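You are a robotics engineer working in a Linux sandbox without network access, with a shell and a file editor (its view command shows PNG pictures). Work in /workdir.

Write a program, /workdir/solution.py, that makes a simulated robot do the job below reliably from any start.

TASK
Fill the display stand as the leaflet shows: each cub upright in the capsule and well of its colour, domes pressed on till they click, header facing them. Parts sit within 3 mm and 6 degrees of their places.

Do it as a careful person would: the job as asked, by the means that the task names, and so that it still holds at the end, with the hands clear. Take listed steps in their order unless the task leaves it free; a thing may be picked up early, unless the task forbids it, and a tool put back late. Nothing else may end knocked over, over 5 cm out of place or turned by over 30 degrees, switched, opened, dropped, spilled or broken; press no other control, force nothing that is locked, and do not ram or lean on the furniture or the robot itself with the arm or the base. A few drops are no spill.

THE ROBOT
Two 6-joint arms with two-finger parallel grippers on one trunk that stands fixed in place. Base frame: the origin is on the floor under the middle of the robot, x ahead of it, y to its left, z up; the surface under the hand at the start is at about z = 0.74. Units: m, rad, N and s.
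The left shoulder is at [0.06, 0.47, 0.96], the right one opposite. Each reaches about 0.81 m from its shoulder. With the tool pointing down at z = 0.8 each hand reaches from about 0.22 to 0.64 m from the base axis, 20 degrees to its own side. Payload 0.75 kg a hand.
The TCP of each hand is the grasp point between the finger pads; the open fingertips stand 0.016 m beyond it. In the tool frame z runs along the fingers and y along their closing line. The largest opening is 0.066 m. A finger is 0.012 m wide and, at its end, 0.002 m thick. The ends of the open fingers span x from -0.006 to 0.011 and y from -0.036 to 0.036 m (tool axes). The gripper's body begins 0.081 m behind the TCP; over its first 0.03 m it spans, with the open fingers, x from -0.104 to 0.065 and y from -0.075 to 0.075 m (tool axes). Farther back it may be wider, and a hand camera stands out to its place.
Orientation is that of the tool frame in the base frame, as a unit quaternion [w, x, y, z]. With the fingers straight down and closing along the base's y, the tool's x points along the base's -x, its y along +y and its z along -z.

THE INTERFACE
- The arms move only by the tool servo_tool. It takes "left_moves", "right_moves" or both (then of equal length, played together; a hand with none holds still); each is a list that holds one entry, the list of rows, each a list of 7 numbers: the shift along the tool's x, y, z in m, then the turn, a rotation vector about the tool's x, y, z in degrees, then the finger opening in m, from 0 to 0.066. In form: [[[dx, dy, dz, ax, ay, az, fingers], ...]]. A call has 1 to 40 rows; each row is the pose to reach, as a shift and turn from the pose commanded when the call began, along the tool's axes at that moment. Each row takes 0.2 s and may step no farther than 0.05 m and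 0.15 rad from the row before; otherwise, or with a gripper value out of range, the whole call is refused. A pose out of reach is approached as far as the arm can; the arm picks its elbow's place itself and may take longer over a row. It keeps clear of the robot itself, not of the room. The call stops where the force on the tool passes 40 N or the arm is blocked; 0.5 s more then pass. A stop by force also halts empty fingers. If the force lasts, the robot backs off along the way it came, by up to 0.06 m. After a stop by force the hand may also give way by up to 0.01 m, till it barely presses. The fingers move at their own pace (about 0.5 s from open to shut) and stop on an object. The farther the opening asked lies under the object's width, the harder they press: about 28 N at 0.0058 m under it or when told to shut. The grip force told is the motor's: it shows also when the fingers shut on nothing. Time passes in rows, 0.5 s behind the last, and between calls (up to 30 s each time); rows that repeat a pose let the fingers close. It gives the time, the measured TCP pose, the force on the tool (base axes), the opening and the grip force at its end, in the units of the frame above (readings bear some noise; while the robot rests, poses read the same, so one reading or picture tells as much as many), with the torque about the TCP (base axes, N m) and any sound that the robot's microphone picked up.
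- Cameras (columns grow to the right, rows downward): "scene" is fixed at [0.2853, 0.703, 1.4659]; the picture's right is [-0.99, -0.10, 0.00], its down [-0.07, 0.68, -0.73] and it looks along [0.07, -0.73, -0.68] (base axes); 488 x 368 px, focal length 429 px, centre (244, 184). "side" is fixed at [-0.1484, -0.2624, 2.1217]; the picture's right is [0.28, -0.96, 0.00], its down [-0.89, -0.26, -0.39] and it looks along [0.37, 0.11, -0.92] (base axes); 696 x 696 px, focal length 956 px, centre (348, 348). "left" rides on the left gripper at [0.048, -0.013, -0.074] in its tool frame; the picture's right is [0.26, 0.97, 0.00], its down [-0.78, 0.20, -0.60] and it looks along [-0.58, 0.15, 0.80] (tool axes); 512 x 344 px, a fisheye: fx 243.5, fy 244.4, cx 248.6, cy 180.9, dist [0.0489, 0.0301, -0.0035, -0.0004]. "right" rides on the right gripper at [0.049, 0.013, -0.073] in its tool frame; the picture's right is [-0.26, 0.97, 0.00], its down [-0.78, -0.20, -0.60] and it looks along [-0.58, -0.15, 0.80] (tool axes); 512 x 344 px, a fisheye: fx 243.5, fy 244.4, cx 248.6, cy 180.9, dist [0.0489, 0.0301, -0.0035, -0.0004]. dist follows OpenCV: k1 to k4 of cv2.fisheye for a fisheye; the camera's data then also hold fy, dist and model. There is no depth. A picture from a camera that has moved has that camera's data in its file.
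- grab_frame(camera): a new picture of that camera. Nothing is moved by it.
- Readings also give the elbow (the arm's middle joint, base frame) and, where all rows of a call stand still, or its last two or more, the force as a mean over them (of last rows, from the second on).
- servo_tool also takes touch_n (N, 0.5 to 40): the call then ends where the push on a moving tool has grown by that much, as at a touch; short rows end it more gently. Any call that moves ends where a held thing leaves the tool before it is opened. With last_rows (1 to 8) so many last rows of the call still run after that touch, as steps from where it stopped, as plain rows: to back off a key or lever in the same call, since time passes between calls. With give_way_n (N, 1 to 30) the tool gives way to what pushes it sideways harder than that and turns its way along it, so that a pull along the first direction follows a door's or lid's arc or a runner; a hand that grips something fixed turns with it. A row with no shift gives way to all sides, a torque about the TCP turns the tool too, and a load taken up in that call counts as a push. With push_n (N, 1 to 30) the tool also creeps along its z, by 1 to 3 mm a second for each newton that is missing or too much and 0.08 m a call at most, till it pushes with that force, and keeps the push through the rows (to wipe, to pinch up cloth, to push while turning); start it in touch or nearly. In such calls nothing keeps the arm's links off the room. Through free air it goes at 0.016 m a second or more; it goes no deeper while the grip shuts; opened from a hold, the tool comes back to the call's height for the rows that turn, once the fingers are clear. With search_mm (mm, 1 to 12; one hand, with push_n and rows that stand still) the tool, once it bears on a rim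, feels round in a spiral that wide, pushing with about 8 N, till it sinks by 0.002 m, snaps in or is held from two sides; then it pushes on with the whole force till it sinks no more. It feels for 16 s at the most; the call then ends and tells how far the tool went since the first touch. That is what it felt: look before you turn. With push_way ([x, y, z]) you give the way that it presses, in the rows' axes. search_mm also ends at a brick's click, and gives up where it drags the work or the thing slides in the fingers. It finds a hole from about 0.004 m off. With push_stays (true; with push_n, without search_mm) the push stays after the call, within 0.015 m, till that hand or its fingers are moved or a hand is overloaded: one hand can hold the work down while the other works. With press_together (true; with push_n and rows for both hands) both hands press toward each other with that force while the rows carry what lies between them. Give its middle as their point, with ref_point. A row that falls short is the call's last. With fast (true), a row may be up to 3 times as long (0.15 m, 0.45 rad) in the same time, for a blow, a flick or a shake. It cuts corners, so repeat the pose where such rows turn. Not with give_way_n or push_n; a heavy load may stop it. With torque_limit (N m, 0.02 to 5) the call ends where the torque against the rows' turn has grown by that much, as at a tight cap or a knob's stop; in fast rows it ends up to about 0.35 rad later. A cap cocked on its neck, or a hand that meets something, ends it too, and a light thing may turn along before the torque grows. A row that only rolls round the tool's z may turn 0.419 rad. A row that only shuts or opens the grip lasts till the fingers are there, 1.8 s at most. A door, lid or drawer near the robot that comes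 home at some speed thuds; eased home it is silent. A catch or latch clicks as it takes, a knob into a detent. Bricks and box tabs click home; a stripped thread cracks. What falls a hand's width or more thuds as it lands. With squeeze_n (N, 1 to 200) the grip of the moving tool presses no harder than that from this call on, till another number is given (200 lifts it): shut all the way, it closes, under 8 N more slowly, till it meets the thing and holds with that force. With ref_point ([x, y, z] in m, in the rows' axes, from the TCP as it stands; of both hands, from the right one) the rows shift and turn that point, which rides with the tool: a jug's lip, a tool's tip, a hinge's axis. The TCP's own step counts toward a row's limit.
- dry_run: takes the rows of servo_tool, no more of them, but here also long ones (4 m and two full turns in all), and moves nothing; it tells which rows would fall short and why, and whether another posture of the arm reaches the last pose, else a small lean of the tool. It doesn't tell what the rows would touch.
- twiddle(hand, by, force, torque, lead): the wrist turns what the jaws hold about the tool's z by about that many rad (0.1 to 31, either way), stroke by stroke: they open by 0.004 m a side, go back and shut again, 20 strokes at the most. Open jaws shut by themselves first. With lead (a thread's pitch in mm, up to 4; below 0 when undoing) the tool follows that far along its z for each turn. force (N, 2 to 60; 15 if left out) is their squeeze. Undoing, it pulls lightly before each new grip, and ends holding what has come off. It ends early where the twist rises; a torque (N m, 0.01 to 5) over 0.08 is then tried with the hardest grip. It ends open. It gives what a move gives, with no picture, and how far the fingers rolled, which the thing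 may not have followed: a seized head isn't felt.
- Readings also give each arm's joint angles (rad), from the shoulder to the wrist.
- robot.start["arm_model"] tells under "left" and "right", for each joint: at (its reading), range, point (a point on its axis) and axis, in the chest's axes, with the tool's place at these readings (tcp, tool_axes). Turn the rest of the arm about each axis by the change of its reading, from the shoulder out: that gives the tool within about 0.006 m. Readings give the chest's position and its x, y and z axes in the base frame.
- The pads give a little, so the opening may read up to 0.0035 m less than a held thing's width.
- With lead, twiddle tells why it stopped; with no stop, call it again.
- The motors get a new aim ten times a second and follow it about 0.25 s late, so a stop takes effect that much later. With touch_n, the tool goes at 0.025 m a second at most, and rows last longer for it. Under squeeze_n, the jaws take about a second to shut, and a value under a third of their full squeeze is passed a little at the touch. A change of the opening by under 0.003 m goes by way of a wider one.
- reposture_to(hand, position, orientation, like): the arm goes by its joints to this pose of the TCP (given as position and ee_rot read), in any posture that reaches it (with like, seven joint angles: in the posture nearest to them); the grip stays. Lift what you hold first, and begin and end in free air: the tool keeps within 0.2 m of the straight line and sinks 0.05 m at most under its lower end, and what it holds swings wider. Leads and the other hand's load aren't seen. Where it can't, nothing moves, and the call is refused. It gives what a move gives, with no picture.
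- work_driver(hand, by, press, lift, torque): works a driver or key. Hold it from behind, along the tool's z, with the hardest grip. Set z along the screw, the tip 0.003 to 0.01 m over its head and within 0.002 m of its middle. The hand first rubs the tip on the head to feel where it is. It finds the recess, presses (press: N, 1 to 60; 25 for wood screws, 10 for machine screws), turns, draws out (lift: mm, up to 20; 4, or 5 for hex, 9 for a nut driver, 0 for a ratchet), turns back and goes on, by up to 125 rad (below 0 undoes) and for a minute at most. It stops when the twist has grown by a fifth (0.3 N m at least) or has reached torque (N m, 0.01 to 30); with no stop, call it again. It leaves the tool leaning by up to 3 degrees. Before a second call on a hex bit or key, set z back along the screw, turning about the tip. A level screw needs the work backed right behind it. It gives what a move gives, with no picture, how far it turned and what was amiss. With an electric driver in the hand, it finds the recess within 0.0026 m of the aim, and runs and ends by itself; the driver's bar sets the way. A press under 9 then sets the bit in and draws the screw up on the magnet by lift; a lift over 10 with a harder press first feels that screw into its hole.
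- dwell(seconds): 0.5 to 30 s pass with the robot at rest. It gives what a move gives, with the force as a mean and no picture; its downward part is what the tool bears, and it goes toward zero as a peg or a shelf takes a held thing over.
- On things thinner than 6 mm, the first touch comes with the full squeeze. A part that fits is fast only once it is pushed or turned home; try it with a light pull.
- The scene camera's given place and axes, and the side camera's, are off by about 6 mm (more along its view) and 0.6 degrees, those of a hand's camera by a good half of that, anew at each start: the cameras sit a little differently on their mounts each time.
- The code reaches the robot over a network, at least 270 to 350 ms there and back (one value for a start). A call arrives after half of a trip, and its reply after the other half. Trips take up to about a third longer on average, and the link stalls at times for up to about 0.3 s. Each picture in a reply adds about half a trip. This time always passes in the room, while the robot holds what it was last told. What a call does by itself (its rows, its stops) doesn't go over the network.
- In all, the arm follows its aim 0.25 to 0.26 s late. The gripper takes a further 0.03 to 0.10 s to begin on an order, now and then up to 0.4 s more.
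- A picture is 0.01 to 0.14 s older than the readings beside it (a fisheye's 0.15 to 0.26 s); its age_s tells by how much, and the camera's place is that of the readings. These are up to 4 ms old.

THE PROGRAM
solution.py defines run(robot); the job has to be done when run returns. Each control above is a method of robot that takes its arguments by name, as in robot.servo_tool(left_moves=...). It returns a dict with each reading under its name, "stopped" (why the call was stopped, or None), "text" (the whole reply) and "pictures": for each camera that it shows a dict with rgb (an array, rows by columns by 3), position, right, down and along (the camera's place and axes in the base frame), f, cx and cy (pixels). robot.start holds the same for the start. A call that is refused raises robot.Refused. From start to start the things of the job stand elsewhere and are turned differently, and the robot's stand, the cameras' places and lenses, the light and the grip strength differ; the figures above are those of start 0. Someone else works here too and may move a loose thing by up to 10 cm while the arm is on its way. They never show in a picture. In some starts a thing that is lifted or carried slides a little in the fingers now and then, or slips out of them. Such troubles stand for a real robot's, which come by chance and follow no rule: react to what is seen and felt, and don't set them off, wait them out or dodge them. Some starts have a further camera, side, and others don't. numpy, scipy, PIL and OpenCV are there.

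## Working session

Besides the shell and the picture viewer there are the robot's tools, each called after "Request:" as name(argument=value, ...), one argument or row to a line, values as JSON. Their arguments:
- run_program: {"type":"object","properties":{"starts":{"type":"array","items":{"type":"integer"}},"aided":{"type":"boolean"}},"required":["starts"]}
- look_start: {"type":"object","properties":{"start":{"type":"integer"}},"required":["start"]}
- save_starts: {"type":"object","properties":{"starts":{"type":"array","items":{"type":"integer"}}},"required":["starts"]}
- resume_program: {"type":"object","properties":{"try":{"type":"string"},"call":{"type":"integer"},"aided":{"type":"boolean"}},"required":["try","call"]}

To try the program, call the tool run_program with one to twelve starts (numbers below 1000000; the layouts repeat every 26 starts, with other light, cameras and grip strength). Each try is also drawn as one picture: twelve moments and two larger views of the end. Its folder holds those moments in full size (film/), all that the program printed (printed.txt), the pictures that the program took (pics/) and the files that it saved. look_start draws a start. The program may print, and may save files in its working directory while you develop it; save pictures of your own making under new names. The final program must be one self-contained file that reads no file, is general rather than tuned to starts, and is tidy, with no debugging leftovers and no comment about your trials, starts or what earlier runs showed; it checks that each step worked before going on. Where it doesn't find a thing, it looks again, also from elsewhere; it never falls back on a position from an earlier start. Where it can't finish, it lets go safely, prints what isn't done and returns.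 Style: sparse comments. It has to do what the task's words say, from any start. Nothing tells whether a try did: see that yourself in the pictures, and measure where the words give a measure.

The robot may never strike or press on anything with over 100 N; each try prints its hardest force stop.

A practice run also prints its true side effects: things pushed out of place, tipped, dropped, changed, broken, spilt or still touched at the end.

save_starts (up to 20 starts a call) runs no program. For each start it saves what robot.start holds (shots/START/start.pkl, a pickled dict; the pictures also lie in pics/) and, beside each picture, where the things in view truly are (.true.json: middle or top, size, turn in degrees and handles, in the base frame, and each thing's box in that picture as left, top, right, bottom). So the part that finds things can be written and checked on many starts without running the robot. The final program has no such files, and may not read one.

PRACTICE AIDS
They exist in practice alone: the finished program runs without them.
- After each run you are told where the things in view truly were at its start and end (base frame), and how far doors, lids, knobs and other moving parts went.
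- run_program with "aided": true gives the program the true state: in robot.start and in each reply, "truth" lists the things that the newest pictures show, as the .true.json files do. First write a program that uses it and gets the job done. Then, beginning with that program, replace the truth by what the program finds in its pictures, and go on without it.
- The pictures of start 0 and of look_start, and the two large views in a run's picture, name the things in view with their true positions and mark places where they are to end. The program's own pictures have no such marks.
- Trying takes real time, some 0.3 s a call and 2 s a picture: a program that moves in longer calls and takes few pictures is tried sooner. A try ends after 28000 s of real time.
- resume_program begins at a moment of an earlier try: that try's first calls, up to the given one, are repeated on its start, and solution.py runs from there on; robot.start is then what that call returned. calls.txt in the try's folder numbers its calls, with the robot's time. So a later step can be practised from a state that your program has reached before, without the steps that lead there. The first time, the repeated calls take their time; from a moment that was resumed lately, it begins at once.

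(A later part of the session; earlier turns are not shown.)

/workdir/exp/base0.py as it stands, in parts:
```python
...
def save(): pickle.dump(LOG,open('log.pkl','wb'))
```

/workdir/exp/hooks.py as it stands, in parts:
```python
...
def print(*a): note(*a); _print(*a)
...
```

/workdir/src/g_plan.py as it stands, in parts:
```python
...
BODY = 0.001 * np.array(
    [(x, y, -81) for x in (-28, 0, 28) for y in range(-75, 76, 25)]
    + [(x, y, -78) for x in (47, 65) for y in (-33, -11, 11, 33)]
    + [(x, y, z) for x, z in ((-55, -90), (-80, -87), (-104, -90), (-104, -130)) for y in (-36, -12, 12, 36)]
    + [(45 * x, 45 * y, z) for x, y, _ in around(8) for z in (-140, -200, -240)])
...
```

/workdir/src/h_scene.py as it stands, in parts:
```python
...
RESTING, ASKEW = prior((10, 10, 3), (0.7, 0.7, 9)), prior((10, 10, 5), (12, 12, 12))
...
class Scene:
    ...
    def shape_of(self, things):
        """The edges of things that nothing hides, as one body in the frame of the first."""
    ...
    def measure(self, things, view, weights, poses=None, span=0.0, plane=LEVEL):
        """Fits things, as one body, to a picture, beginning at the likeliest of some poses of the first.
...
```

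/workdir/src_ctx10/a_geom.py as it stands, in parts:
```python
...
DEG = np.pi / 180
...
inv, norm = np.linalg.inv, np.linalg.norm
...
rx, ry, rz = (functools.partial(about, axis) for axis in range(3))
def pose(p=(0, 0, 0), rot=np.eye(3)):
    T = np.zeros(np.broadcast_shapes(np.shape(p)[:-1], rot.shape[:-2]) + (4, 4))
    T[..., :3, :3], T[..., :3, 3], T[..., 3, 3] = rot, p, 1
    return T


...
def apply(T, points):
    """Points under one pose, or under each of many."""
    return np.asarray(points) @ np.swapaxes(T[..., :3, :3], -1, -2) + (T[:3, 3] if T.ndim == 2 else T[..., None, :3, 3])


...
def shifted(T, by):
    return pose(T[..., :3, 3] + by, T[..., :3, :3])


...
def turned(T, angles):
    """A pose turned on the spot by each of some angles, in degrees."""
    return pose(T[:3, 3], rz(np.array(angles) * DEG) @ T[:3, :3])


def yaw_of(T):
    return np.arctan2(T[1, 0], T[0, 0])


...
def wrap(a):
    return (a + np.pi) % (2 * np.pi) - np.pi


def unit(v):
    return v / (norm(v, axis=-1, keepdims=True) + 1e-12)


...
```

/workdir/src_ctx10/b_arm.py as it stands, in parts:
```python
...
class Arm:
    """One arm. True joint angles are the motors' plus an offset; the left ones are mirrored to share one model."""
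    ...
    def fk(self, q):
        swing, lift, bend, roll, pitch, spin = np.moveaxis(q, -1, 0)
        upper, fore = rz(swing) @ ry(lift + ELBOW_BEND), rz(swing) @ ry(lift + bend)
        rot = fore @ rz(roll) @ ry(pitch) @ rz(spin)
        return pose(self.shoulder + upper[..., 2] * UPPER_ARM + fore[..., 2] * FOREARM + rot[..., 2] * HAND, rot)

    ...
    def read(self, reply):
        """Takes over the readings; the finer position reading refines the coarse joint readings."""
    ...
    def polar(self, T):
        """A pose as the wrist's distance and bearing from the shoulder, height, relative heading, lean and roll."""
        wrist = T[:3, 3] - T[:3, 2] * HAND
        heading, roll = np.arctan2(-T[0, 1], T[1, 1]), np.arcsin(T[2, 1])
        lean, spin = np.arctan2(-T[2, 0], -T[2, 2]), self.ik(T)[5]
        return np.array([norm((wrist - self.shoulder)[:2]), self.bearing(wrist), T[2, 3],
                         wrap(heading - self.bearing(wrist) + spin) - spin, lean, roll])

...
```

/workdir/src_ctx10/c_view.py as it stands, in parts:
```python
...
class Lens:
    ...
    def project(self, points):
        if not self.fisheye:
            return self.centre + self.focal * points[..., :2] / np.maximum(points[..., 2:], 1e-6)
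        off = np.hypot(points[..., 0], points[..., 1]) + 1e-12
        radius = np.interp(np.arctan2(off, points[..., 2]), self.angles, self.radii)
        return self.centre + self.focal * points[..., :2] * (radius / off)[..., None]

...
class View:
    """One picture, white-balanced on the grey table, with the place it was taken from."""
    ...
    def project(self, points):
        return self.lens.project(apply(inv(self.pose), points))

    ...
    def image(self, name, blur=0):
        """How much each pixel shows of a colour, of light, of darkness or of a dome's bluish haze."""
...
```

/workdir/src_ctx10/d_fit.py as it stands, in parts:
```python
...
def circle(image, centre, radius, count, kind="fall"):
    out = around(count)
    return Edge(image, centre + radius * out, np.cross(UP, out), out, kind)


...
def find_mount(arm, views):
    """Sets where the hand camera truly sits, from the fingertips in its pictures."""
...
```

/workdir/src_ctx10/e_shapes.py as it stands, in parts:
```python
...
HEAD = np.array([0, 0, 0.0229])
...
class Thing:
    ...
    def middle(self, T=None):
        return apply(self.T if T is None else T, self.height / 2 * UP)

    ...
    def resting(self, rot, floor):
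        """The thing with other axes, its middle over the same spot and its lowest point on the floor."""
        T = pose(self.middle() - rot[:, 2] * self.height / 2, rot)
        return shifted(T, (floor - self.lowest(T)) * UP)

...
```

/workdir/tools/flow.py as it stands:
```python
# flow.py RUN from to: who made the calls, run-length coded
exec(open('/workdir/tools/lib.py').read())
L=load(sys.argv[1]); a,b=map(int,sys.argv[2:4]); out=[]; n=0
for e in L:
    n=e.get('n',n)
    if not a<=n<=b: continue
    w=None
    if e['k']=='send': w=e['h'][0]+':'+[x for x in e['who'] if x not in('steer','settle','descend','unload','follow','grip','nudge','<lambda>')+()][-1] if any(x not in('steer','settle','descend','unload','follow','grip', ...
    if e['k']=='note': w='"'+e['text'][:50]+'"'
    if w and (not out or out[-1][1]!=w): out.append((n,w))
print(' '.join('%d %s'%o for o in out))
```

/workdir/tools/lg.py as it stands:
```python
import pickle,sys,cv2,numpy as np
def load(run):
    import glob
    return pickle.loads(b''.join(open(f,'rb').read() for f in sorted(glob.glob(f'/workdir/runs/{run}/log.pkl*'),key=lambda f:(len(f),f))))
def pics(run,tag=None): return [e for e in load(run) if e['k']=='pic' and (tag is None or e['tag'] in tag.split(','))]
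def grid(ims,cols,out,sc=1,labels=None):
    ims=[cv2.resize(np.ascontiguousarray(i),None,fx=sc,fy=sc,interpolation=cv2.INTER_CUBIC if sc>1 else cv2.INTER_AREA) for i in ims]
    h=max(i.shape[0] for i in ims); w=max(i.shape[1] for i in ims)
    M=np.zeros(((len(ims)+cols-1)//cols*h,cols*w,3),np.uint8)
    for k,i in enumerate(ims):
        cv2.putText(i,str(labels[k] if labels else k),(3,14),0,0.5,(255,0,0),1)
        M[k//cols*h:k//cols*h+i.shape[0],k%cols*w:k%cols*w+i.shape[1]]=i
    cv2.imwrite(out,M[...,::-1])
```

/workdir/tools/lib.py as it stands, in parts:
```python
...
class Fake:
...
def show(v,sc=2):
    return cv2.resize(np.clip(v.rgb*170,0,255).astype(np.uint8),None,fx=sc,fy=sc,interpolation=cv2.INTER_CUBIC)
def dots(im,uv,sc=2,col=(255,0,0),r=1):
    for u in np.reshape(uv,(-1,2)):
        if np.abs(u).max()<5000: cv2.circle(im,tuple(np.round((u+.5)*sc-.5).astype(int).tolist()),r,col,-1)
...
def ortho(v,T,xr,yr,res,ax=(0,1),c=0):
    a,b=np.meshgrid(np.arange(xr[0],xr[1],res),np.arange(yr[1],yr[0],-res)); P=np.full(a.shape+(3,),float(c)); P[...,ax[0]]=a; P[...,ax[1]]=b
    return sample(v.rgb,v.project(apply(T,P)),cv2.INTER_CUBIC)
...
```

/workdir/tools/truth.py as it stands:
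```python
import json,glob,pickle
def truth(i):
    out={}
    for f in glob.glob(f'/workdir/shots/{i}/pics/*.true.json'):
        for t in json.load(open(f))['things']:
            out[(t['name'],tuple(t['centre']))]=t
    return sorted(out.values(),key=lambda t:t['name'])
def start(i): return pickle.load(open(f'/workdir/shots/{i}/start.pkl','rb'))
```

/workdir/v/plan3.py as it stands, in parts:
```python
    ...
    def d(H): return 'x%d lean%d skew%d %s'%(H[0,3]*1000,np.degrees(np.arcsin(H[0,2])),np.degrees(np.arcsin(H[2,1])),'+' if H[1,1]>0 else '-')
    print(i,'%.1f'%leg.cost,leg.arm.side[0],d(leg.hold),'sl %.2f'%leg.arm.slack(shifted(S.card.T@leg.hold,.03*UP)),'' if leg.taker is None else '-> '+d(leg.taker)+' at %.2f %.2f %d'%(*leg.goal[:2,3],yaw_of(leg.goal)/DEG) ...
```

View /workdir/v/a.png

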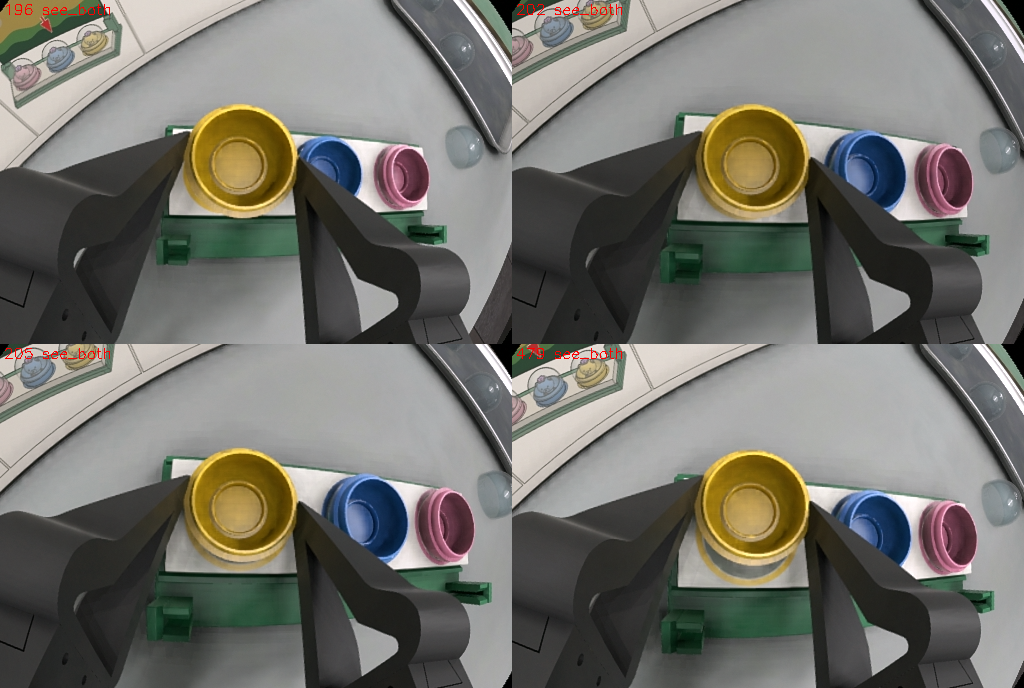

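```bash
cd /workdir && export OMP_NUM_THREADS=1 && cat > /tmp/t.py <<'E'
exec(open('/workdir/tools/lib.py').read())
L=load('037_start22'); A={h:Arm(Fake(L[0]['start']),h) for h in('left','right')}; last=None; S=Scene()
for e in L:
    if e['k']=='pic':
        for t in e['truth'] or []:
            if t['name']=='blue cub' and (t['centre'],t['yaw'])!=last: last=(t['centre'],t['yaw']); print(e['n'],last,t['tilt'])
        if e['n'] in (205,213,281,377,479,494):
            a=A[e['h']]; T=a.fk(e['q']+e['off']); P=apply(T,BODY)
            print(e['n'],'lean %.0f'%(a.polar(T)[4]/DEG),'tcp',T[:3,3],'low',P[np.argsort(P[:,2])[0]],'cub',e['state'][6][2][:3,3],'back',apply(T,(-.104,0,-.13)),apply(T,(-.104,0,-.09)),'off',e['off']/DEG)
E
python3 /tmp/t.py; ls runs/037_start22/film
```

```text
4 ([0.514, 0.177, 0.762], 3.0) 0
205 ([0.516, 0.176, 0.763], 4.0) 5
205 lean -46 tcp [0.612 0.044 0.788] low [0.504 0.136 0.775] cub [0.515 0.18  0.744] back [0.516 0.18  0.803] [0.533 0.156 0.775] off [ 0.462 -0.535  0.23  -0.829  0.141  3.443]
210 ([0.515, 0.177, 0.762], 4.0) 0
213 ([0.516, 0.176, 0.763], 5.0) 4
213 lean -47 tcp [0.613 0.045 0.789] low [0.504 0.135 0.775] cub [0.515 0.18  0.744] back [0.516 0.18  0.803] [0.533 0.156 0.775] off [ 0.462 -0.535  0.23  -0.829  0.141  3.443]
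216 ([0.515, 0.176, 0.762], 5.0) 0
219 ([0.515, 0.176, 0.762], 6.0) 0
225 ([0.516, 0.176, 0.762], 7.0) 3
232 ([0.515, 0.176, 0.762], 7.0) 0
260 ([0.516, 0.176, 0.762], 8.0) 0
267 ([0.518, 0.175, 0.763], 9.0) 5
270 ([0.517, 0.175, 0.762], 9.0) 0
273 ([0.516, 0.176, 0.762], 11.0) 0
281 ([0.514, 0.176, 0.762], 15.0) 0
281 lean -46 tcp [0.617 0.043 0.788] low [0.508 0.134 0.775] cub [0.515 0.18  0.744] back [0.52  0.178 0.803] [0.538 0.155 0.775] off [ 0.462 -0.535  0.23  -0.829  0.141  3.443]
317 ([0.516, 0.176, 0.763], 15.0) 4
320 ([0.515, 0.176, 0.762], 15.0) 0
323 ([0.516, 0.176, 0.762], 16.0) 2
327 ([0.515, 0.176, 0.762], 16.0) 0
330 ([0.517, 0.175, 0.763], 17.0) 6
334 ([0.515, 0.176, 0.762], 18.0) 0
337 ([0.517, 0.175, 0.763], 19.0) 6
344 ([0.515, 0.175, 0.762], 19.0) 0
371 ([0.516, 0.175, 0.762], 20.0) 0
377 ([0.518, 0.173, 0.763], 21.0) 8
377 lean -48 tcp [0.614 0.04  0.792] low [0.507 0.132 0.774] cub [0.515 0.18  0.744] back [0.519 0.176 0.802] [0.536 0.152 0.775] off [ 0.462 -0.535  0.23  -0.829  0.141  3.443]
380 ([0.516, 0.175, 0.762], 20.0) 0
383 ([0.517, 0.174, 0.763], 21.0) 5
386 ([0.517, 0.175, 0.762], 20.0) 0
389 ([0.518, 0.174, 0.763], 21.0) 5
396 ([0.518, 0.175, 0.762], 20.0) 0
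424 ([0.519, 0.174, 0.762], 21.0) 3
429 ([0.518, 0.174, 0.762], 21.0) 0
432 ([0.519, 0.173, 0.763], 21.0) 4
435 ([0.519, 0.174, 0.762], 20.0) 0
438 ([0.52, 0.173, 0.763], 21.0) 4
441 ([0.519, 0.173, 0.762], 21.0) 0
444 ([0.521, 0.172, 0.763], 23.0) 4
451 ([0.521, 0.173, 0.762], 23.0) 0
479 ([0.52, 0.174, 0.762], 24.0) 0
479 lean -47 tcp [0.617 0.039 0.794] low [0.509 0.131 0.779] cub [0.515 0.18  0.744] back [0.522 0.175 0.806] [0.539 0.151 0.779] off [ 0.462 -0.535  0.23  -0.829  0.141  3.443]
486 ([0.522, 0.172, 0.763], 25.0) 11
491 ([0.52, 0.176, 0.762], 24.0) 0
494 ([0.52, 0.176, 0.762], 25.0) 0
494 lean -48 tcp [0.615 0.042 0.792] low [0.507 0.133 0.776] cub [0.515 0.18  0.744] back [0.519 0.178 0.803] [0.536 0.154 0.776] off [ 0.462 -0.535  0.23  -0.829  0.141  3.443]
500 ([0.521, 0.175, 0.763], 26.0) 7
507 ([0.519, 0.177, 0.762], 24.0) 0
535 ([0.521, 0.176, 0.763], 25.0) 5
538 ([0.52, 0.176, 0.762], 25.0) 0
541 ([0.522, 0.175, 0.763], 26.0) 6
545 ([0.52, 0.176, 0.762], 25.0) 0
548 ([0.522, 0.175, 0.763], 26.0) 5
551 ([0.522, 0.176, 0.762], 26.0) 0
554 ([0.524, 0.174, 0.763], 26.0) 7
561 ([0.521, 0.176, 0.762], 25.0) 0
00_0s.png
01_49s.png
02_95s.png
03_151s.png
04_214s.png
05_299s.png
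06_413s.png
07_571s.png
08_793s.png
09_931s.png
10_1094s.png
11_1236s.png
```

View /workdir/runs/037_start22/film.png

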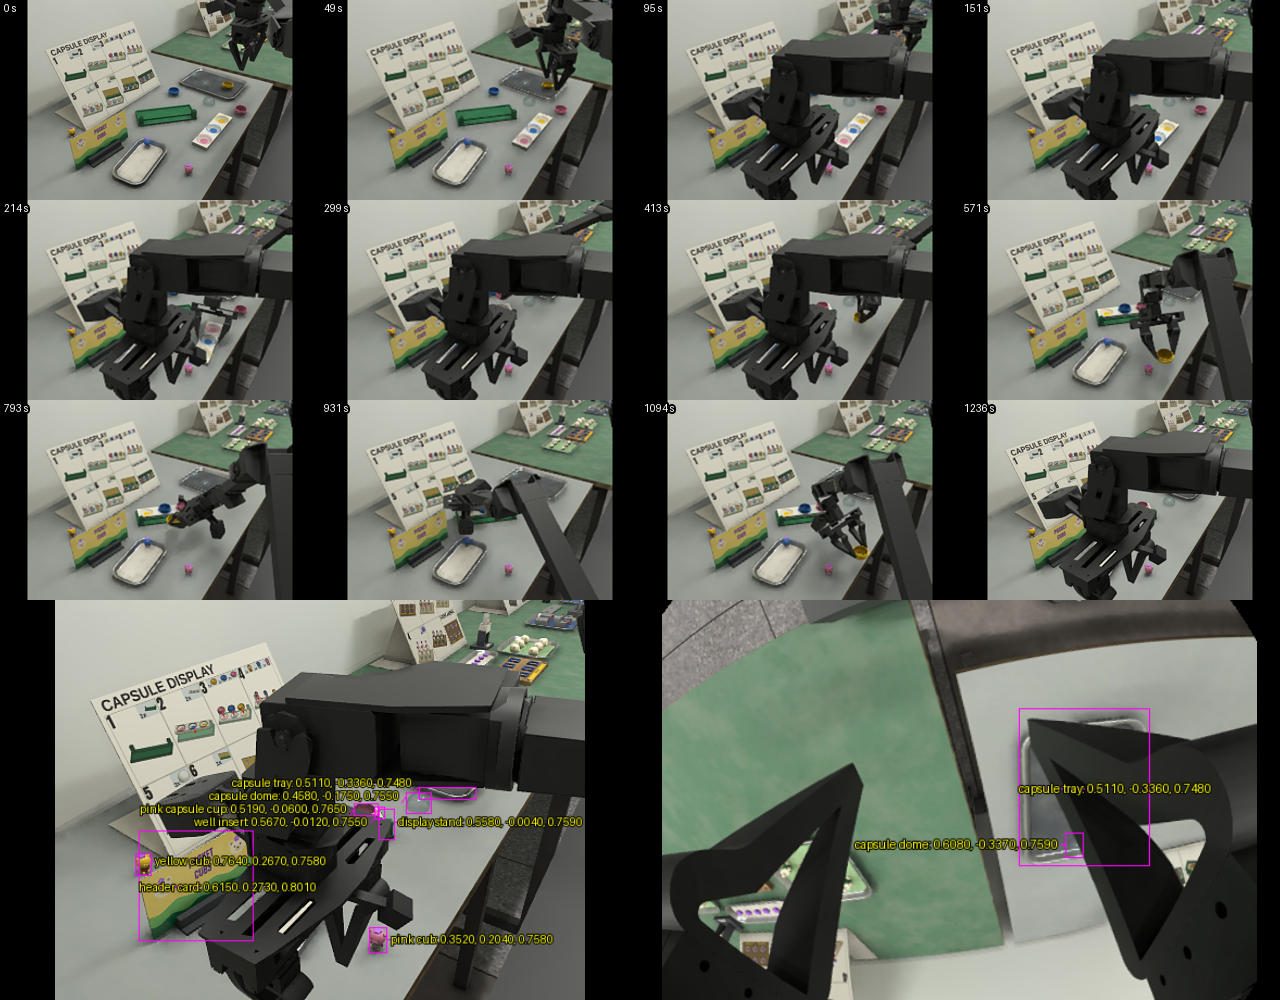

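```bash
cd /workdir && export OMP_NUM_THREADS=1 && cat > /tmp/t.py <<'E'
exec(open('/workdir/tools/lib.py').read())
ims=[]
for i in range(40):
    st=start(i); v=View(st['pictures']['scene'])
    for h in('left','right'):
        a=Arm(Fake(st),h); T=a.tcp; c=apply(T,np.array([(-.16,0,-.22),(.09,0,-.22),(-.16,0,.02),(.09,0,.02)])); uv=v.project(c)
        d=unit(apply(T,(-.1,0,-.12))-v.pose[:3,3]); 
        if (uv>0).all() and (uv<(488,368)).all(): ims.append((abs(d@T[:3,1]),i,h,v,T))
ims.sort(key=lambda t:-t[0]); print([(round(t[0],2),t[1],t[2]) for t in ims[:12]])
out=[]
for _,i,h,v,T in ims[:6]:
    o=ortho(v,T@pose(rot=rx(np.pi)),(-.18,.1),(-.03,.25),.00056,(0,2)); o=np.ascontiguousarray(np.clip(o**.5*230,0,255).astype(np.uint8))
    for p in np.r_[BODY[abs(BODY[:,1])<.013],[[0,0,0.016]]]: cv2.circle(o,(int((p[0]+.18)/.00056),int((.25+p[2])/.00056)),3,(255,0,0),-1)
    out.append(o[:499,:499])
from PIL import Image
Image.fromarray(np.vstack([np.hstack(out[:3]),np.hstack(out[3:6])])).save('/workdir/v/a.png')
E
python3 /tmp/t.py; python3 -c "
from PIL import Image; print(Image.open('/workdir/runs/037_start22/film/08_793s.png').size)"
```

```text
[(np.float64(0.91), 35, 'left'), (np.float64(0.9), 10, 'right'), (np.float64(0.87), 32, 'right'), (np.float64(0.87), 1, 'right'), (np.float64(0.86), 5, 'left'), (np.float64(0.84), 8, 'right'), (np.float64(0.83), 6, 'left'), (np.float64(0.83), 5, 'right'), (np.float64(0.82), 36, 'right'), (np.float64(0.81), 17, 'right'), (np.float64(0.8), 13, 'left'), (np.float64(0.79), 23, 'left')]
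(640, 400)/tmp/t.py:12: RuntimeWarning: invalid value encountered in sqrt
  o=ortho(v,T@pose(rot=rx(np.pi)),(-.18,.1),(-.03,.25),.00056,(0,2)); o=np.ascontiguousarray(np.clip(o**.5*230,0,255).astype(np.uint8))
/tmp/t.py:12: RuntimeWarning: invalid value encountered in cast
  o=ortho(v,T@pose(rot=rx(np.pi)),(-.18,.1),(-.03,.25),.00056,(0,2)); o=np.ascontiguousarray(np.clip(o**.5*230,0,255).astype(np.uint8))
```

View /workdir/v/a.png

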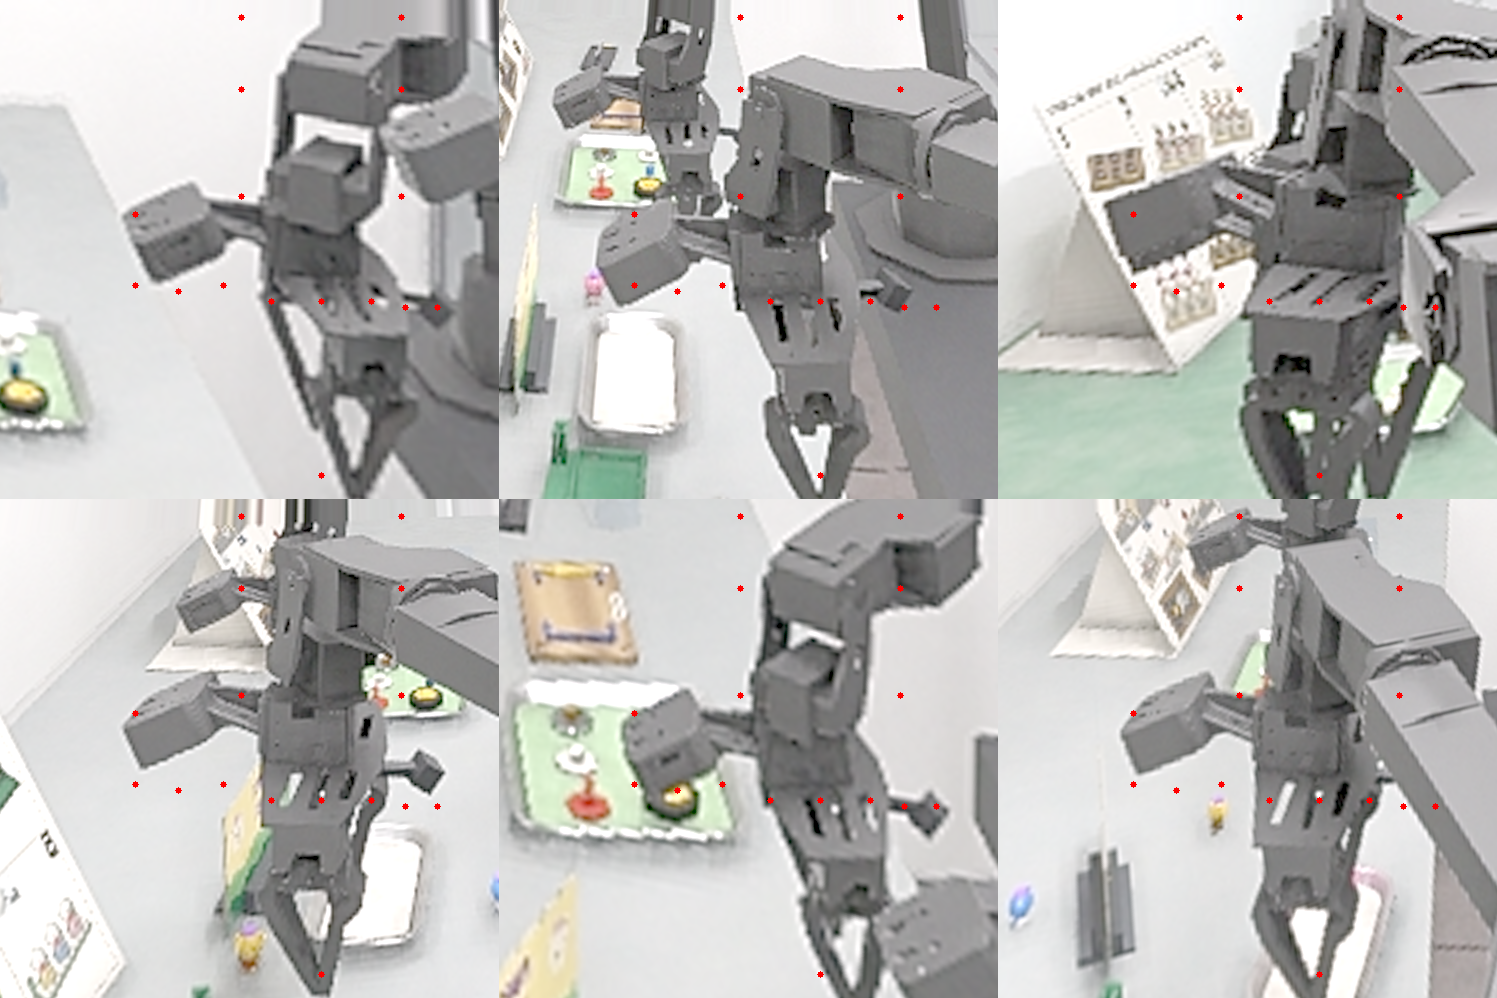

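View /workdir/runs/037_start22/film/08_793s.png

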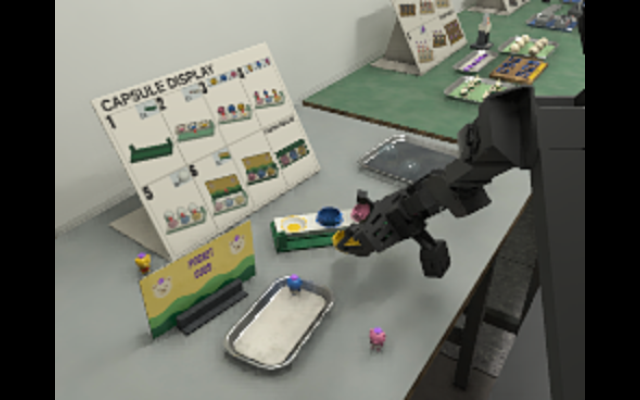

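```bash
cd /workdir && export OMP_NUM_THREADS=1 && cat > /tmp/t.py <<'E'
exec(open('/workdir/tools/lib.py').read())
L=load('037_start22'); A={h:Arm(Fake(L[0]['start']),h) for h in('left','right')}; S=Scene(); prev=None
get=lambda e,n:([t for t in e['truth'] or [] if t['name']==n]+[None])[0]
for e in L:
    if e['k']=='sink': prev=e
    if e['k']=='pic':
        if prev and e['n']>200:
            a=A[e['h']]; T=a.fk(e['q']+e['off']); cup=get(e,'yellow capsule cup'); cub=get(e,'blue cub')
            d=np.array(cup['centre'])-S.cups[0].middle(e['state'][4][2]); T=shifted(T,d)
            print(e['n'],'lean %.0f'%(a.polar(T)[4]/DEG),(1000*apply(inv(T),np.add(cub['centre'],(0,0,.018)))).round(),cub['tilt'],(1000*d).round(),'short %.0f'%(-1000*prev['d'][2]))
        prev=None
E
python3 /tmp/t.py | awk 'NR%2==0'; python3 - <<'E'
import sys; sys.path.insert(0,'/workdir/tools')
from truth import start
print(start(0)['arm_model']['left'].keys())
E
```

```text
213 lean -47 [-114.    1. -115.] 4 [-2.  0. -4.] short 9
225 lean -46 [-114.    2. -113.] 3 [-1.  0. -4.] short 7
267 lean -47 [-115.    2. -116.] 5 [-1. -0. -4.] short 11
281 lean -46 [-118.    6. -117.] 0 [-2. -0. -4.] short 10
323 lean -47 [-116.    3. -117.] 2 [-1. -0. -4.] short 9
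337 lean -47 [-115.    4. -118.] 6 [-2.  0. -4.] short 9
377 lean -48 [-114.    2. -117.] 8 [-1. -0. -4.] short 14
389 lean -47 [-114.    3. -115.] 5 [-1.  0. -4.] short 12
432 lean -47 [-113.    2. -113.] 4 [-2.  1. -4.] short 9
444 lean -47 [-113.    3. -112.] 4 [-1. -0. -4.] short 9
486 lean -48 [-113.   -1. -114.] 11 [-1.  0. -4.] short 16
500 lean -48 [-114.   -1. -114.] 7 [-1.  0. -4.] short 14
541 lean -47 [-114.   -1. -115.] 6 [-1.  0. -4.] short 10
554 lean -47 [-113.   -3. -114.] 7 [-2.  0. -4.] short 11
dict_keys(['at', 'range', 'point', 'axis', 'slides', 'tcp', 'tool_axes'])
```

```bash
cd /workdir && export OMP_NUM_THREADS=1 && cat > tools/odd.py <<'E'
# odd.py RUNglob: rejected checks, stops and messages
import pickle,glob,sys,os
sys.path.insert(0,'/workdir/tools')
from lg import load
for r in sorted(r for p in sys.argv[1:] for r in glob.glob('/workdir/runs/'+p)):
    run=r.split('/')[-1]; f='/workdir/v/slim_%s.pkl'%run
    if not os.path.exists(f): pickle.dump([{k:v for k,v in e.items() if k not in('pic','start')} for e in load(run)],open(f,'wb'))
    L=pickle.load(open(f,'rb')); n=0; last=''
    for e in L:
        n=e.get('n',n)
        if e['k']=='note':
            t=e['text']
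            if t.startswith(('placed','capsule','slid')): last=t
            elif t!='done': print(run,n,t[:50],last.split('[')[-1] if 'sit right' in t else '')
        if e['k']=='call' and (e['o']['stopped'] or 'thud' in str(e['o'].get('heard'))): print(run,e['n'],e['who'],(e['o']['stopped'] or '')[:70],e['o'].get('heard'))
E
python3 tools/odd.py '03[67]*' | grep -v "037_start22\|036_start2[12]\|036_start17\|037_start30" | head -30; python3 tools/flow.py 037_start35 160 280 | cut -c1-700
```

```text
036_start23 350 no hand can get at the yellow dome 
036_start23 350 no hand can get at the yellow dome 
036_start23 350 no hand can get at the yellow dome 
036_start23 350 no hand can get at the yellow dome 
036_start23 350 no hand can get at the yellow dome 
036_start23 350 no hand can get at the yellow dome 
036_start23 350 no hand can get at the yellow dome 
036_start23 350 no hand can get at the yellow dome 
036_start23 350 the yellow dome could not be put in place 
036_start23 351 not done: yellow dome, card 
036_start24 213 the pink cub does not sit right 0.]
036_start24 258 the pink cub would not go into its seat 
036_start24 299 the pink cub does not sit right 0.]
037_start17 370 the yellow cub does not sit right   0.3   2.4   2.7 166.9]
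037_start17 402 the yellow cub does not sit right    0.1    1.3    0.5 -179.2]
037_start35 190 ['pick', 'descend', 'unload'] stopped in row 2 (right hand): the force on the tool passed its limit  None
162 r:take 163 r:rise 166 r:travel 169 r:glide 175 r:sink 178 r:release 179 r:rise 181 "placed yellow cup [ 0.2  0.   1.9 -0. ]" 183 r:travel 187 r:pick 192 r:take 193 r:rise 196 r:travel 198 r:set_down 201 r:release 203 r:rise 205 r:travel 206 l:travel 226 r:travel 248 l:travel 253 l:pick 257 l:take 258 l:rise 261 l:travel 264 l:glide 270 l:sink 273 l:release 277 l:rise 279 "placed pink cub [ 0.2  0.   1.  -3. ]" 280 l:travel
```

```bash
cd /workdir && export OMP_NUM_THREADS=1 && cat > /tmp/t.py <<'E'
exec(open('/workdir/tools/lib.py').read())
import collections
C=collections.Counter()
for f in sorted(glob.glob('/workdir/v/slim_03[4-7]*')):
    L=pickle.load(open(f,'rb')); P=[e for e in L if e['k']=='pic']; F={}
    for g in L:
        if g['k']=='fit' and g['what'].endswith('cub') and g['who'] in('see_loose','error_of'): F.setdefault(g['n'],[]).append(g)
    for p in P:
        if p['n'] in F:
            g=max(F[p['n']],key=lambda g:g['share']+.05*(g is F[p['n']][0])); t=[t for t in p['truth'] if t['name']==g['what']]
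            if not t or t[0]['tilt']>20 or g['share']<.5: continue
            d=abs(wrap(yaw_of(g['T'])-t[0]['yaw']*DEG))/DEG; C[p['tag'],d>90]+=1
            if d>90: print(f[16:-4],p['n'],p['tag'],g['what'],'%.2f'%g['share'])
print(C)
E
python3 /tmp/t.py; cat tools/refit.py; sed -n 1,208p src/d_fit.py | grep -n "^def \|^class " 
```

```text
036_start18 228 approach yellow cub 0.60
036_start21 351 check yellow cub 0.71
036_start22 476 check yellow cub 0.66
036_start22 482 check yellow cub 0.68
037_start17 370 check yellow cub 0.58
037_start17 402 check yellow cub 0.57
037_start21 219 approach yellow cub 0.58
Counter({('check', np.False_): 212, ('approach', np.False_): 157, ('pick', np.False_): 95, ('check', np.True_): 5, ('approach', np.True_): 2})
exec(open('/workdir/tools/lib.py').read())
def setup(run,n):
    L=load(run); arms,V=views(run); P=[e for e in L if e['k']=='pic']
    e,v=[(e,v) for e,v in zip(P,V) if e['n']==n][0]; v.arm.offset=e['off']; S=Scene()
    for t,s in zip(S.things,e['state']): t.T,t.mounted=s[2],bool(s[3])
    return S,v,e
5:class Edge:
24:def joined(edges):
31:def straight(image, a, b, outward, count, margin=0.08, kind="fall"):
36:def around(count):
41:def circle(image, centre, radius, count, kind="fall"):
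46:def lathe(profile, count=72):
50:def outline(image, cloud, eye, count, kind="fall"):
61:def box_outline(image, boxes, eye, spacing, least, kind="fall"):
78:def lumps_outline(names, centres, radii, eye):
94:def response(view, edge, uv, normal, width):
102:def trace(view, edges, C, reach, masked=True):
124:def misses(lens, C, traced):
129:def softened(miss, scale):
134:def solve(residuals, count, rounds=12):
139:def finger_edges(gap):
150:def find_mount(arm, views):
166:def search(view, shape, poses, span, plane=LEVEL):
182:def prior(shift, rotation, axes=np.eye(3)):
187:def fit(views, shapes, poses, weights, reaches=(5, 3, 2)):
```

```bash
cd /workdir && export OMP_NUM_THREADS=1 && cat src/d_fit.py; sed -n 60,121p src/c_view.py
```

```text
# ---------------------------------------------------------------- fitting shapes to edges

class Edge:
    """Model points where an image falls outwards, has a thin ridge, or steps either way."""

    def __init__(self, image, points, along, outward, kind="fall"):
        self.image, self.points, self.kind = image, np.asarray(points, float), kind
        self.along, self.outward = (np.broadcast_to(v, self.points.shape) for v in (along, outward))

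    def only(self, keep):
        return Edge(self.image, self.points[keep], self.along[keep], self.outward[keep], self.kind)

    def moved(self, T):
        return Edge(self.image, apply(T, self.points), self.along @ T[:3, :3].T, self.outward @ T[:3, :3].T, self.kind)

    def seen(self, lens, C):
        uv, ahead, out = (lens.project(apply(C, self.points + 1e-4 * d)) for d in (0, self.along, self.outward))
        normal = unit((ahead - uv)[:, ::-1] * (1, -1))
        return uv, normal * np.where(((out - uv) * normal).sum(1) < 0, -1, 1)[:, None]


def joined(edges):
    groups = {}
    for edge in edges:
        groups.setdefault((edge.image, edge.kind), []).append((edge.points, edge.along, edge.outward))
    return [Edge(image, *map(np.concatenate, zip(*parts)), kind) for (image, kind), parts in groups.items()]


def straight(image, a, b, outward, count, margin=0.08, kind="fall"):
    a, b = np.asarray(a, float), np.asarray(b, float)
    return Edge(image, a + np.linspace(margin, 1 - margin, count)[:, None] * (b - a), unit(b - a), outward, kind)


def around(count):
    a = np.linspace(0, 2 * np.pi, count, endpoint=False)
    return np.c_[np.cos(a), np.sin(a), 0 * a]


def circle(image, centre, radius, count, kind="fall"):
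    out = around(count)
    return Edge(image, centre + radius * out, np.cross(UP, out), out, kind)


def lathe(profile, count=72):
    return np.concatenate([r * around(count) + z * UP for r, z in profile])


def outline(image, cloud, eye, count, kind="fall"):
    """The silhouette of a convex cloud of points."""
    view = unit(cloud.mean(0) - eye)
    side = unit(np.cross(view, np.eye(3)[np.abs(view).argmin()]))
    out = around(count) @ np.array([side, np.cross(view, side), view])
    rays = cloud - eye
    points = cloud[((rays @ out.T) / (rays @ view)[:, None]).argmax(0)]
    along = np.cross(view, out)
    return Edge(image, points, along, unit(np.cross(along, points - eye)), kind)


def box_outline(image, boxes, eye, spacing, least, kind="fall"):
    """The silhouette of boxes, each given by two corners."""
    edges = []
    for box, along, (i, j) in itertools.product(boxes, range(3), np.ndindex(2, 2)):
        u, v = (along + 1) % 3, (along + 2) % 3
        out = np.zeros(3)
        out[[u, v]] = 2 * i - 1, 2 * j - 1
        ends = box.copy()
        ends[:, u], ends[:, v] = box[i, u], box[j, v]
        if ((eye - ends[0]) * out > 0).sum() == 1:
            count = max(int(norm((ends[1] - ends[0]) / spacing)) + 1, least)
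            edges.append(straight(image, *ends, out, count, 0.5 / count, kind))
    edge = joined(edges)[0]
    reach = (boxes[:, :, None] - eye) / (edge.points + 0.0003 * edge.outward - eye + 1e-12)
    return edge.only(~(reach.min(1).max(-1) < reach.max(1).min(-1)).any(0))


def lumps_outline(names, centres, radii, eye):
    """The silhouettes of each colour in a cluster of ellipsoids."""
    edges, origins = [], (eye - centres) / radii
    for name, centre, radius, e in zip(names, centres, radii, origins):
        side = unit(np.cross(e, np.eye(3)[np.abs(e).argmin()]))
        ring = around(int(8 + 2600 * radius.max())) @ np.array([side, np.cross(unit(e), side), e])
        ring = e / (e @ e) + np.sqrt(max(1 - 1 / (e @ e), 0)) * ring
        points, out = centre + radius * ring, unit(ring / radius)
        rays = (points + 0.0003 * out - eye)[:, None] / radii
        nearest = -(rays * origins).sum(-1) / (rays * rays).sum(-1)
        covered = (norm(origins + nearest[..., None] * rays, axis=-1) < 1) & ((nearest < 1) | (names == name))
        if name:
            edges.append(Edge(name, points, np.cross(out, points - eye), out).only(~covered.any(1)))
    return joined(edges)


def response(view, edge, uv, normal, width):
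    image = view.image(edge.image, 0.6 * width)
    inner, outer = (sample(image, uv + s * width * normal) for s in (-1.5, 1.5))
    if edge.kind == "ridge":
        return 2 * sample(image, uv) - inner - outer
    return inner - outer if edge.kind == "fall" else np.abs(inner - outer)


def trace(view, edges, C, reach, masked=True):
    """Finds the edges within reach pixels. Returns model points, found places, normals and how many were in view."""
    steps = np.arange(-reach - 2, reach + 2.01, 0.5)
    found, in_view = [], 0
    for edge in edges:
        uv, normal = edge.seen(view.lens, C)
        line = uv[:, None] + normal[:, None] * steps[:, None]
        profile = sample(view.image(edge.image), line, cv2.INTER_CUBIC)
        order = 2 if edge.kind == "ridge" else 1
        gain = -5 * ndimage.gaussian_filter1d(profile, 1.0 + order, axis=1, order=order, mode="nearest")
        gain = np.abs(gain) if edge.kind == "step" else gain
        k = (gain * np.exp(-0.5 * (steps / reach) ** 2))[:, 4:-4].argmax(1) + 4
        a, b, c = (gain[np.arange(len(k)), k + d] for d in (-1, 0, 1))
        shift = steps[k] + 0.25 * np.clip((c - a) / np.maximum(2 * b - a - c, 1e-6), -2, 2)
        place = uv + normal * shift[:, None]
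        clear = view.clear(uv) & view.clear(place) if masked else view.lens.inside(uv)
        good = clear & (b > 0.025) & (b > 0.93 * np.maximum(a, c))
        found.append((edge.points[good], place[good], normal[good]))
        in_view += clear.sum()
    return (*map(np.concatenate, zip(*found)), in_view)


def misses(lens, C, traced):
    points, place, normal = traced[:3]
    return ((lens.project(apply(C, points)) - place) * normal).sum(1)


def softened(miss, scale):
    """Residuals whose squares sum to a Cauchy loss, so that stray edges count little."""
    return np.sign(miss) * scale * np.sqrt(np.log1p((miss / scale) ** 2))


def solve(residuals, count, rounds=12):
    return least_squares(residuals, np.zeros(count), x_scale=0.01, method="lm",
                         max_nfev=rounds * (count + 1), xtol=1e-4, ftol=1e-4).x


def finger_edges(gap):
    corners = 0.001 * np.array([(-1.46, 0, 16.45), (8.27, 0, 16.35), (-21.42, 5.44, -40),
                                (8.27, 2.31, 16.35), (15.73, 17.52, -20)])
    edges = []
    for side in (-1, 1):
        a, b, c, d, e = finger_points(corners, gap, side)
        edges += [straight("dark", a, a + 0.76 * (c - a), (-1, 0, 0), 16), straight("dark", a, b, UP, 7, 0.25),
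                  straight("dark", d, d + 0.9 * (e - d), (0, side, 0), 14, 0.11)]
    return joined(edges)


def find_mount(arm, views):
    """Sets where the hand camera truly sits, from the fingertips in its pictures."""
    lens, C = views[0].lens, inv(arm.given_mount)
    shifts = 0.001 * np.array(list(itertools.product(range(-8, 9), range(-8, 9), range(-16, 17))))
    score = 0
    for edge in finger_edges(views[0].gap):
        uv = lens.project(apply(C, edge.points) - shifts[:, None])
        score += np.clip(response(views[0], edge, uv, edge.seen(lens, C)[1], 1.5), -0.3, 0.3).sum(1)
    x = np.r_[shifts[score.argmax()], 0, 0, 0]
    for reach in (4, 3, 2):
        traced = [trace(view, finger_edges(view.gap), inv(twist(x)) @ C, reach, False) for view in views]
        x = x + solve(lambda d: np.concatenate([softened(misses(lens, inv(twist(x + d)) @ C, t), reach / 5)
                                                for t in traced] + [(x + d) / 0.02]), 6)
    arm.mount = arm.given_mount @ twist(x)


def search(view, shape, poses, span, plane=LEVEL):
    """Shifts each pose along two axes to where the shape's edges answer best. Returns them, the best first."""
    step = max(0.0015, span / 12)
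    ticks = np.arange(-span, span + step / 2, step)
    shifts, to_camera, found = np.stack(np.meshgrid(ticks, ticks), -1).reshape(-1, 2) @ plane, inv(view.pose), []
    for T in poses:
        C, score = to_camera @ T, np.zeros(len(shifts))
        width = float(np.clip(np.round(1.6 * step * view.lens.focal[0] / norm(C[:3, 3])) / 2, 1, 4))
        for edge in shape(inv(C)[:3, 3]):
            uv = view.lens.project(apply(C, edge.points) + (shifts @ to_camera[:3, :3].T)[:, None])
            gain = np.clip(response(view, edge, uv, edge.seen(view.lens, C)[1], width), -0.15, 0.15)
            score += (gain * view.clear(uv)).sum(1)
        found.append((score.max(), shifted(T, shifts[score.argmax()])))
    return [T for _, T in sorted(found, key=lambda item: -item[0])]


def prior(shift, rotation, axes=np.eye(3)):
    """Weights for a pose that is expected within so many mm along, and degrees about, three axes."""
    return np.kron(np.eye(2), axes.T) / np.r_[0.001 * np.array(shift), DEG * np.array(rotation)][:, None]


def fit(views, shapes, poses, weights, reaches=(5, 3, 2)):
    """Refines the poses of shapes on the edges, each held to its first pose by its weights. Views after the first may
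    be a little off their places. Returns for each shape its pose, the share of its edges that fit, and those traced."""
    hub = pose(poses[0][:3, 3])
    weights = 0.7 * block_diag(*weights, *[prior((5, 5, 5), (1, 1, 1))] * (len(views) - 1))
    cameras, x = [inv(view.pose) for view in views], np.zeros(6 * (len(poses) + len(views) - 1))

    def sightings(x):
        x = x.reshape(-1, 6)
        slips = [np.eye(4)] + [hub @ twist(d) @ inv(hub) for d in x[len(poses):]]
        return [(view, shape, C @ slip @ displaced(T, d))
                for shape, T, d in zip(shapes, poses, x) for view, C, slip in zip(views, cameras, slips)]

    def all_misses(x):
        return [misses(view.lens, C, t) for (view, _, C), t in zip(sightings(x), traced)]

    for reach in reaches:
        traced = [trace(view, shape(inv(C)[:3, 3]), C, reach) for view, shape, C in sightings(x)]
        x = x + solve(lambda d: np.r_[softened(np.concatenate(all_misses(x + d)), reach / 4), weights @ (x + d)], len(x))
    counts = np.reshape([(np.exp(-miss ** 2).sum(), t[3]) for miss, t in zip(all_misses(x), traced)], (len(poses), -1, 2))
    return [(displaced(T, d), hits / max(seen, 20), t)
            for T, d, (hits, seen), t in zip(poses, x.reshape(-1, 6), counts.sum(1), traced[::len(views)])]

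class View:
    """One picture, white-balanced on the grey table, with the place it was taken from."""

    def __init__(self, picture, arm=None, white=None):
        self.lens, self.arm, self.given, self.correction = Lens(picture), arm, camera_pose(picture), np.eye(4)
        if arm:
            self.gap, self.motor = arm.gap, arm.ik(self.given @ inv(arm.given_mount))
            if np.abs(self.motor - arm.motor).max() > 0.01:
                self.motor = arm.motor
        self.white = self.table_colour(picture["rgb"]) if white is None else white
        self.rgb = picture["rgb"].astype(np.float32) / self.white.astype(np.float32)

    @property
    def pose(self):
        return self.correction @ self.arm.fk(self.motor + self.arm.offset) @ self.arm.mount if self.arm else self.given

    def project(self, points):
        return self.lens.project(apply(inv(self.pose), points))

    def on_level(self, uv, z):
        camera = self.pose
        rays = self.lens.rays(uv) @ camera[:3, :3].T
        return camera[:3, 3] + rays * ((z - camera[2, 3]) / np.minimum(rays[..., 2], -1e-3))[..., None]

    def table_colour(self, rgb):
        x, y = np.meshgrid(np.arange(0.22, 0.7, 0.01), np.arange(-0.5, 0.55, 0.01))
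        uv = self.project(np.stack([x, y, 0 * x + TABLE], -1).reshape(-1, 3))
        pixels = sample(rgb.astype(np.float32), uv[self.clear(uv)]) + 1
        pixels = pixels[pixels.sum(1) > np.percentile(pixels.sum(1), 35)]
        return np.median(pixels / pixels.mean(1, keepdims=True), 0) * np.percentile(pixels.mean(1), 35)

    def fingers(self):
        mask = np.zeros(self.lens.size[::-1], np.uint8)
        s = np.linspace(0, 1, 7)[:, None, None, None]
        for piece, side in itertools.product(FINGER, (-1, 1)):
            corners = apply(inv(self.arm.mount), finger_points(piece, self.gap, side))
            chords = self.lens.project(s * corners + (1 - s) * corners[:, None]).round().astype(np.int32)
            for i, j, k in itertools.combinations(range(len(piece)), 3):
                cv2.fillPoly(mask, [np.r_[chords[:, i, j], chords[:, j, k], chords[:, k, i]]], 255)
        return cv2.dilate(mask, np.ones((5, 5), np.uint8))

    def clear(self, uv):
        """Which picture points are neither outside nor behind the fingers."""
        inside = self.lens.inside(uv)
        return inside & (sample(self.fingers, uv) < 128) if self.arm else inside

    @functools.lru_cache(40)
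    def image(self, name, blur=0):
        """How much each pixel shows of a colour, of light, of darkness or of a dome's bluish haze."""
        if blur:
            return cv2.GaussianBlur(self.image(name), (0, 0), blur)
        light = self.rgb @ np.full(3, 1 / 3, np.float32)
        if name in HUES:
            chroma = self.rgb @ (CHROMA @ rz(HUES[name] * DEG)[:2, :2]).astype(np.float32)
            return np.maximum(chroma[..., 0] - np.abs(chroma[..., 1]), 0) / (cv2.blur(light, (25, 25)) + 0.25)
        if name == "glass":
            tint = (self.rgb - light[..., None]) / (light[..., None] + 0.1) - np.float32([-0.05, 0.02, 0.03])
            return np.minimum(light, 0.65) - 0.2 * np.log(norm(cv2.GaussianBlur(tint, (0, 0), 0.8), axis=-1) + 0.03)
        red, green, blue = np.moveaxis(self.rgb, -1, 0)
        return {"light": light, "dark": -light, "green-red": green - 1.7 * red, "no blue": -blue}[name]
```

```bash
cd /workdir && export OMP_NUM_THREADS=1 && cat > tools/cubviews.py <<'E'
# collects the pictures in which a cub was fitted loose or seated
exec(open('/workdir/tools/lib.py').read())
import os
out=[]
for run in sorted(r.split('/')[-1] for p in sys.argv[1:] for r in glob.glob('/workdir/runs/'+p) if glob.glob(r+'/log.pkl')):
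    L=load(run); A={h:Arm(Fake(L[0]['start']),h) for h in('left','right')}; F={}
    for h,a in A.items(): a.v0=View(L[0]['start']['pictures'][h],a); find_mount(a,[a.v0])
    for g in L:
        if g['k']=='fit' and g['what'].endswith('cub') and g['who'] in('see_loose','error_of'): F.setdefault(g['n'],[]).append(g)
    for e in L:
        if e['k']=='pic' and e['n'] in F:
            g=F[e['n']][0]; t=[t for t in e['truth'] if t['name']==g['what']]; a=A[e['h']]
            if t and t[0]['tilt']<20: out.append(dict(run=run,e=e,g=g,t=t[0],mount=a.mount,given=a.given_mount,white=a.v0.white,shoulder=a.shoulder))
pickle.dump(out,open('/workdir/v/cubviews.pkl','wb')); print(len(out))
E
python3 tools/cubviews.py '03[467]*'; cat > tools/cv.py <<'E'
exec(open('/workdir/tools/lib.py').read())
D=pickle.load(open('/workdir/v/cubviews.pkl','rb')); _st=start(0)
def restore(d):
    e=d['e']; a=Arm(Fake(_st),e['h']); a.mount,a.given_mount,a.shoulder,a.offset,a.motor,a.gap=d['mount'],d['given'],d['shoulder'],e['off'],e['q'],e['g']
    S=Scene()
    for t,s in zip(S.things,e['state']): t.T,t.mounted=s[2],bool(s[3])
    c=S.things[d['g']['i']]; c.T=d['g']['T0']
    return S,View(e['pic'],a,d['white']),c
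E
cat > /tmp/t.py <<'E'
exec(open('/workdir/tools/cv.py').read())
from PIL import Image
rows=[]
for run,n in (('037_start17',370),('037_start17',402),('037_start21',219),('036_start18',228),('037_start17',316)):
    d=[d for d in D if d['run']==run and d['e']['n']==n][0]; S,v,c=restore(d)
    T,sh=S.measure([c],v,RESTING,[c.resting(rz(d['t']['yaw']*DEG),d['g']['T'][2,3])],.018); T2,sh2=S.measure([c],v,RESTING,[turned(T,180)],.003); print(run,n,'%.2f %.2f'%(sh,sh2))
    u=v.project(apply(T,HEAD)).astype(int); col=[]
    for k in range(3):
        im=show(v,4) if k<2 else cv2.resize(np.clip(v.image(c.colour)*300,0,255).astype(np.uint8),None,fx=4,fy=4)[...,None].repeat(3,2)
        if k==1:
            for ed in S.shape_of([c])(apply(inv(T),v.pose[:3,3])): dots(im,v.project(apply(T,ed.points)),4)
        col.append(im[4*u[1]-140:4*u[1]+140,4*u[0]-140:4*u[0]+140])
    rows.append(np.vstack(col))
Image.fromarray(np.hstack(rows)).save('/workdir/v/a.png')
E
python3 /tmp/t.py
```

```text
474
037_start17 370 0.73 0.57
037_start17 402 0.73 0.58
037_start21 219 0.88 0.55
036_start18 228 0.90 0.54
037_start17 316 0.82 0.55
```

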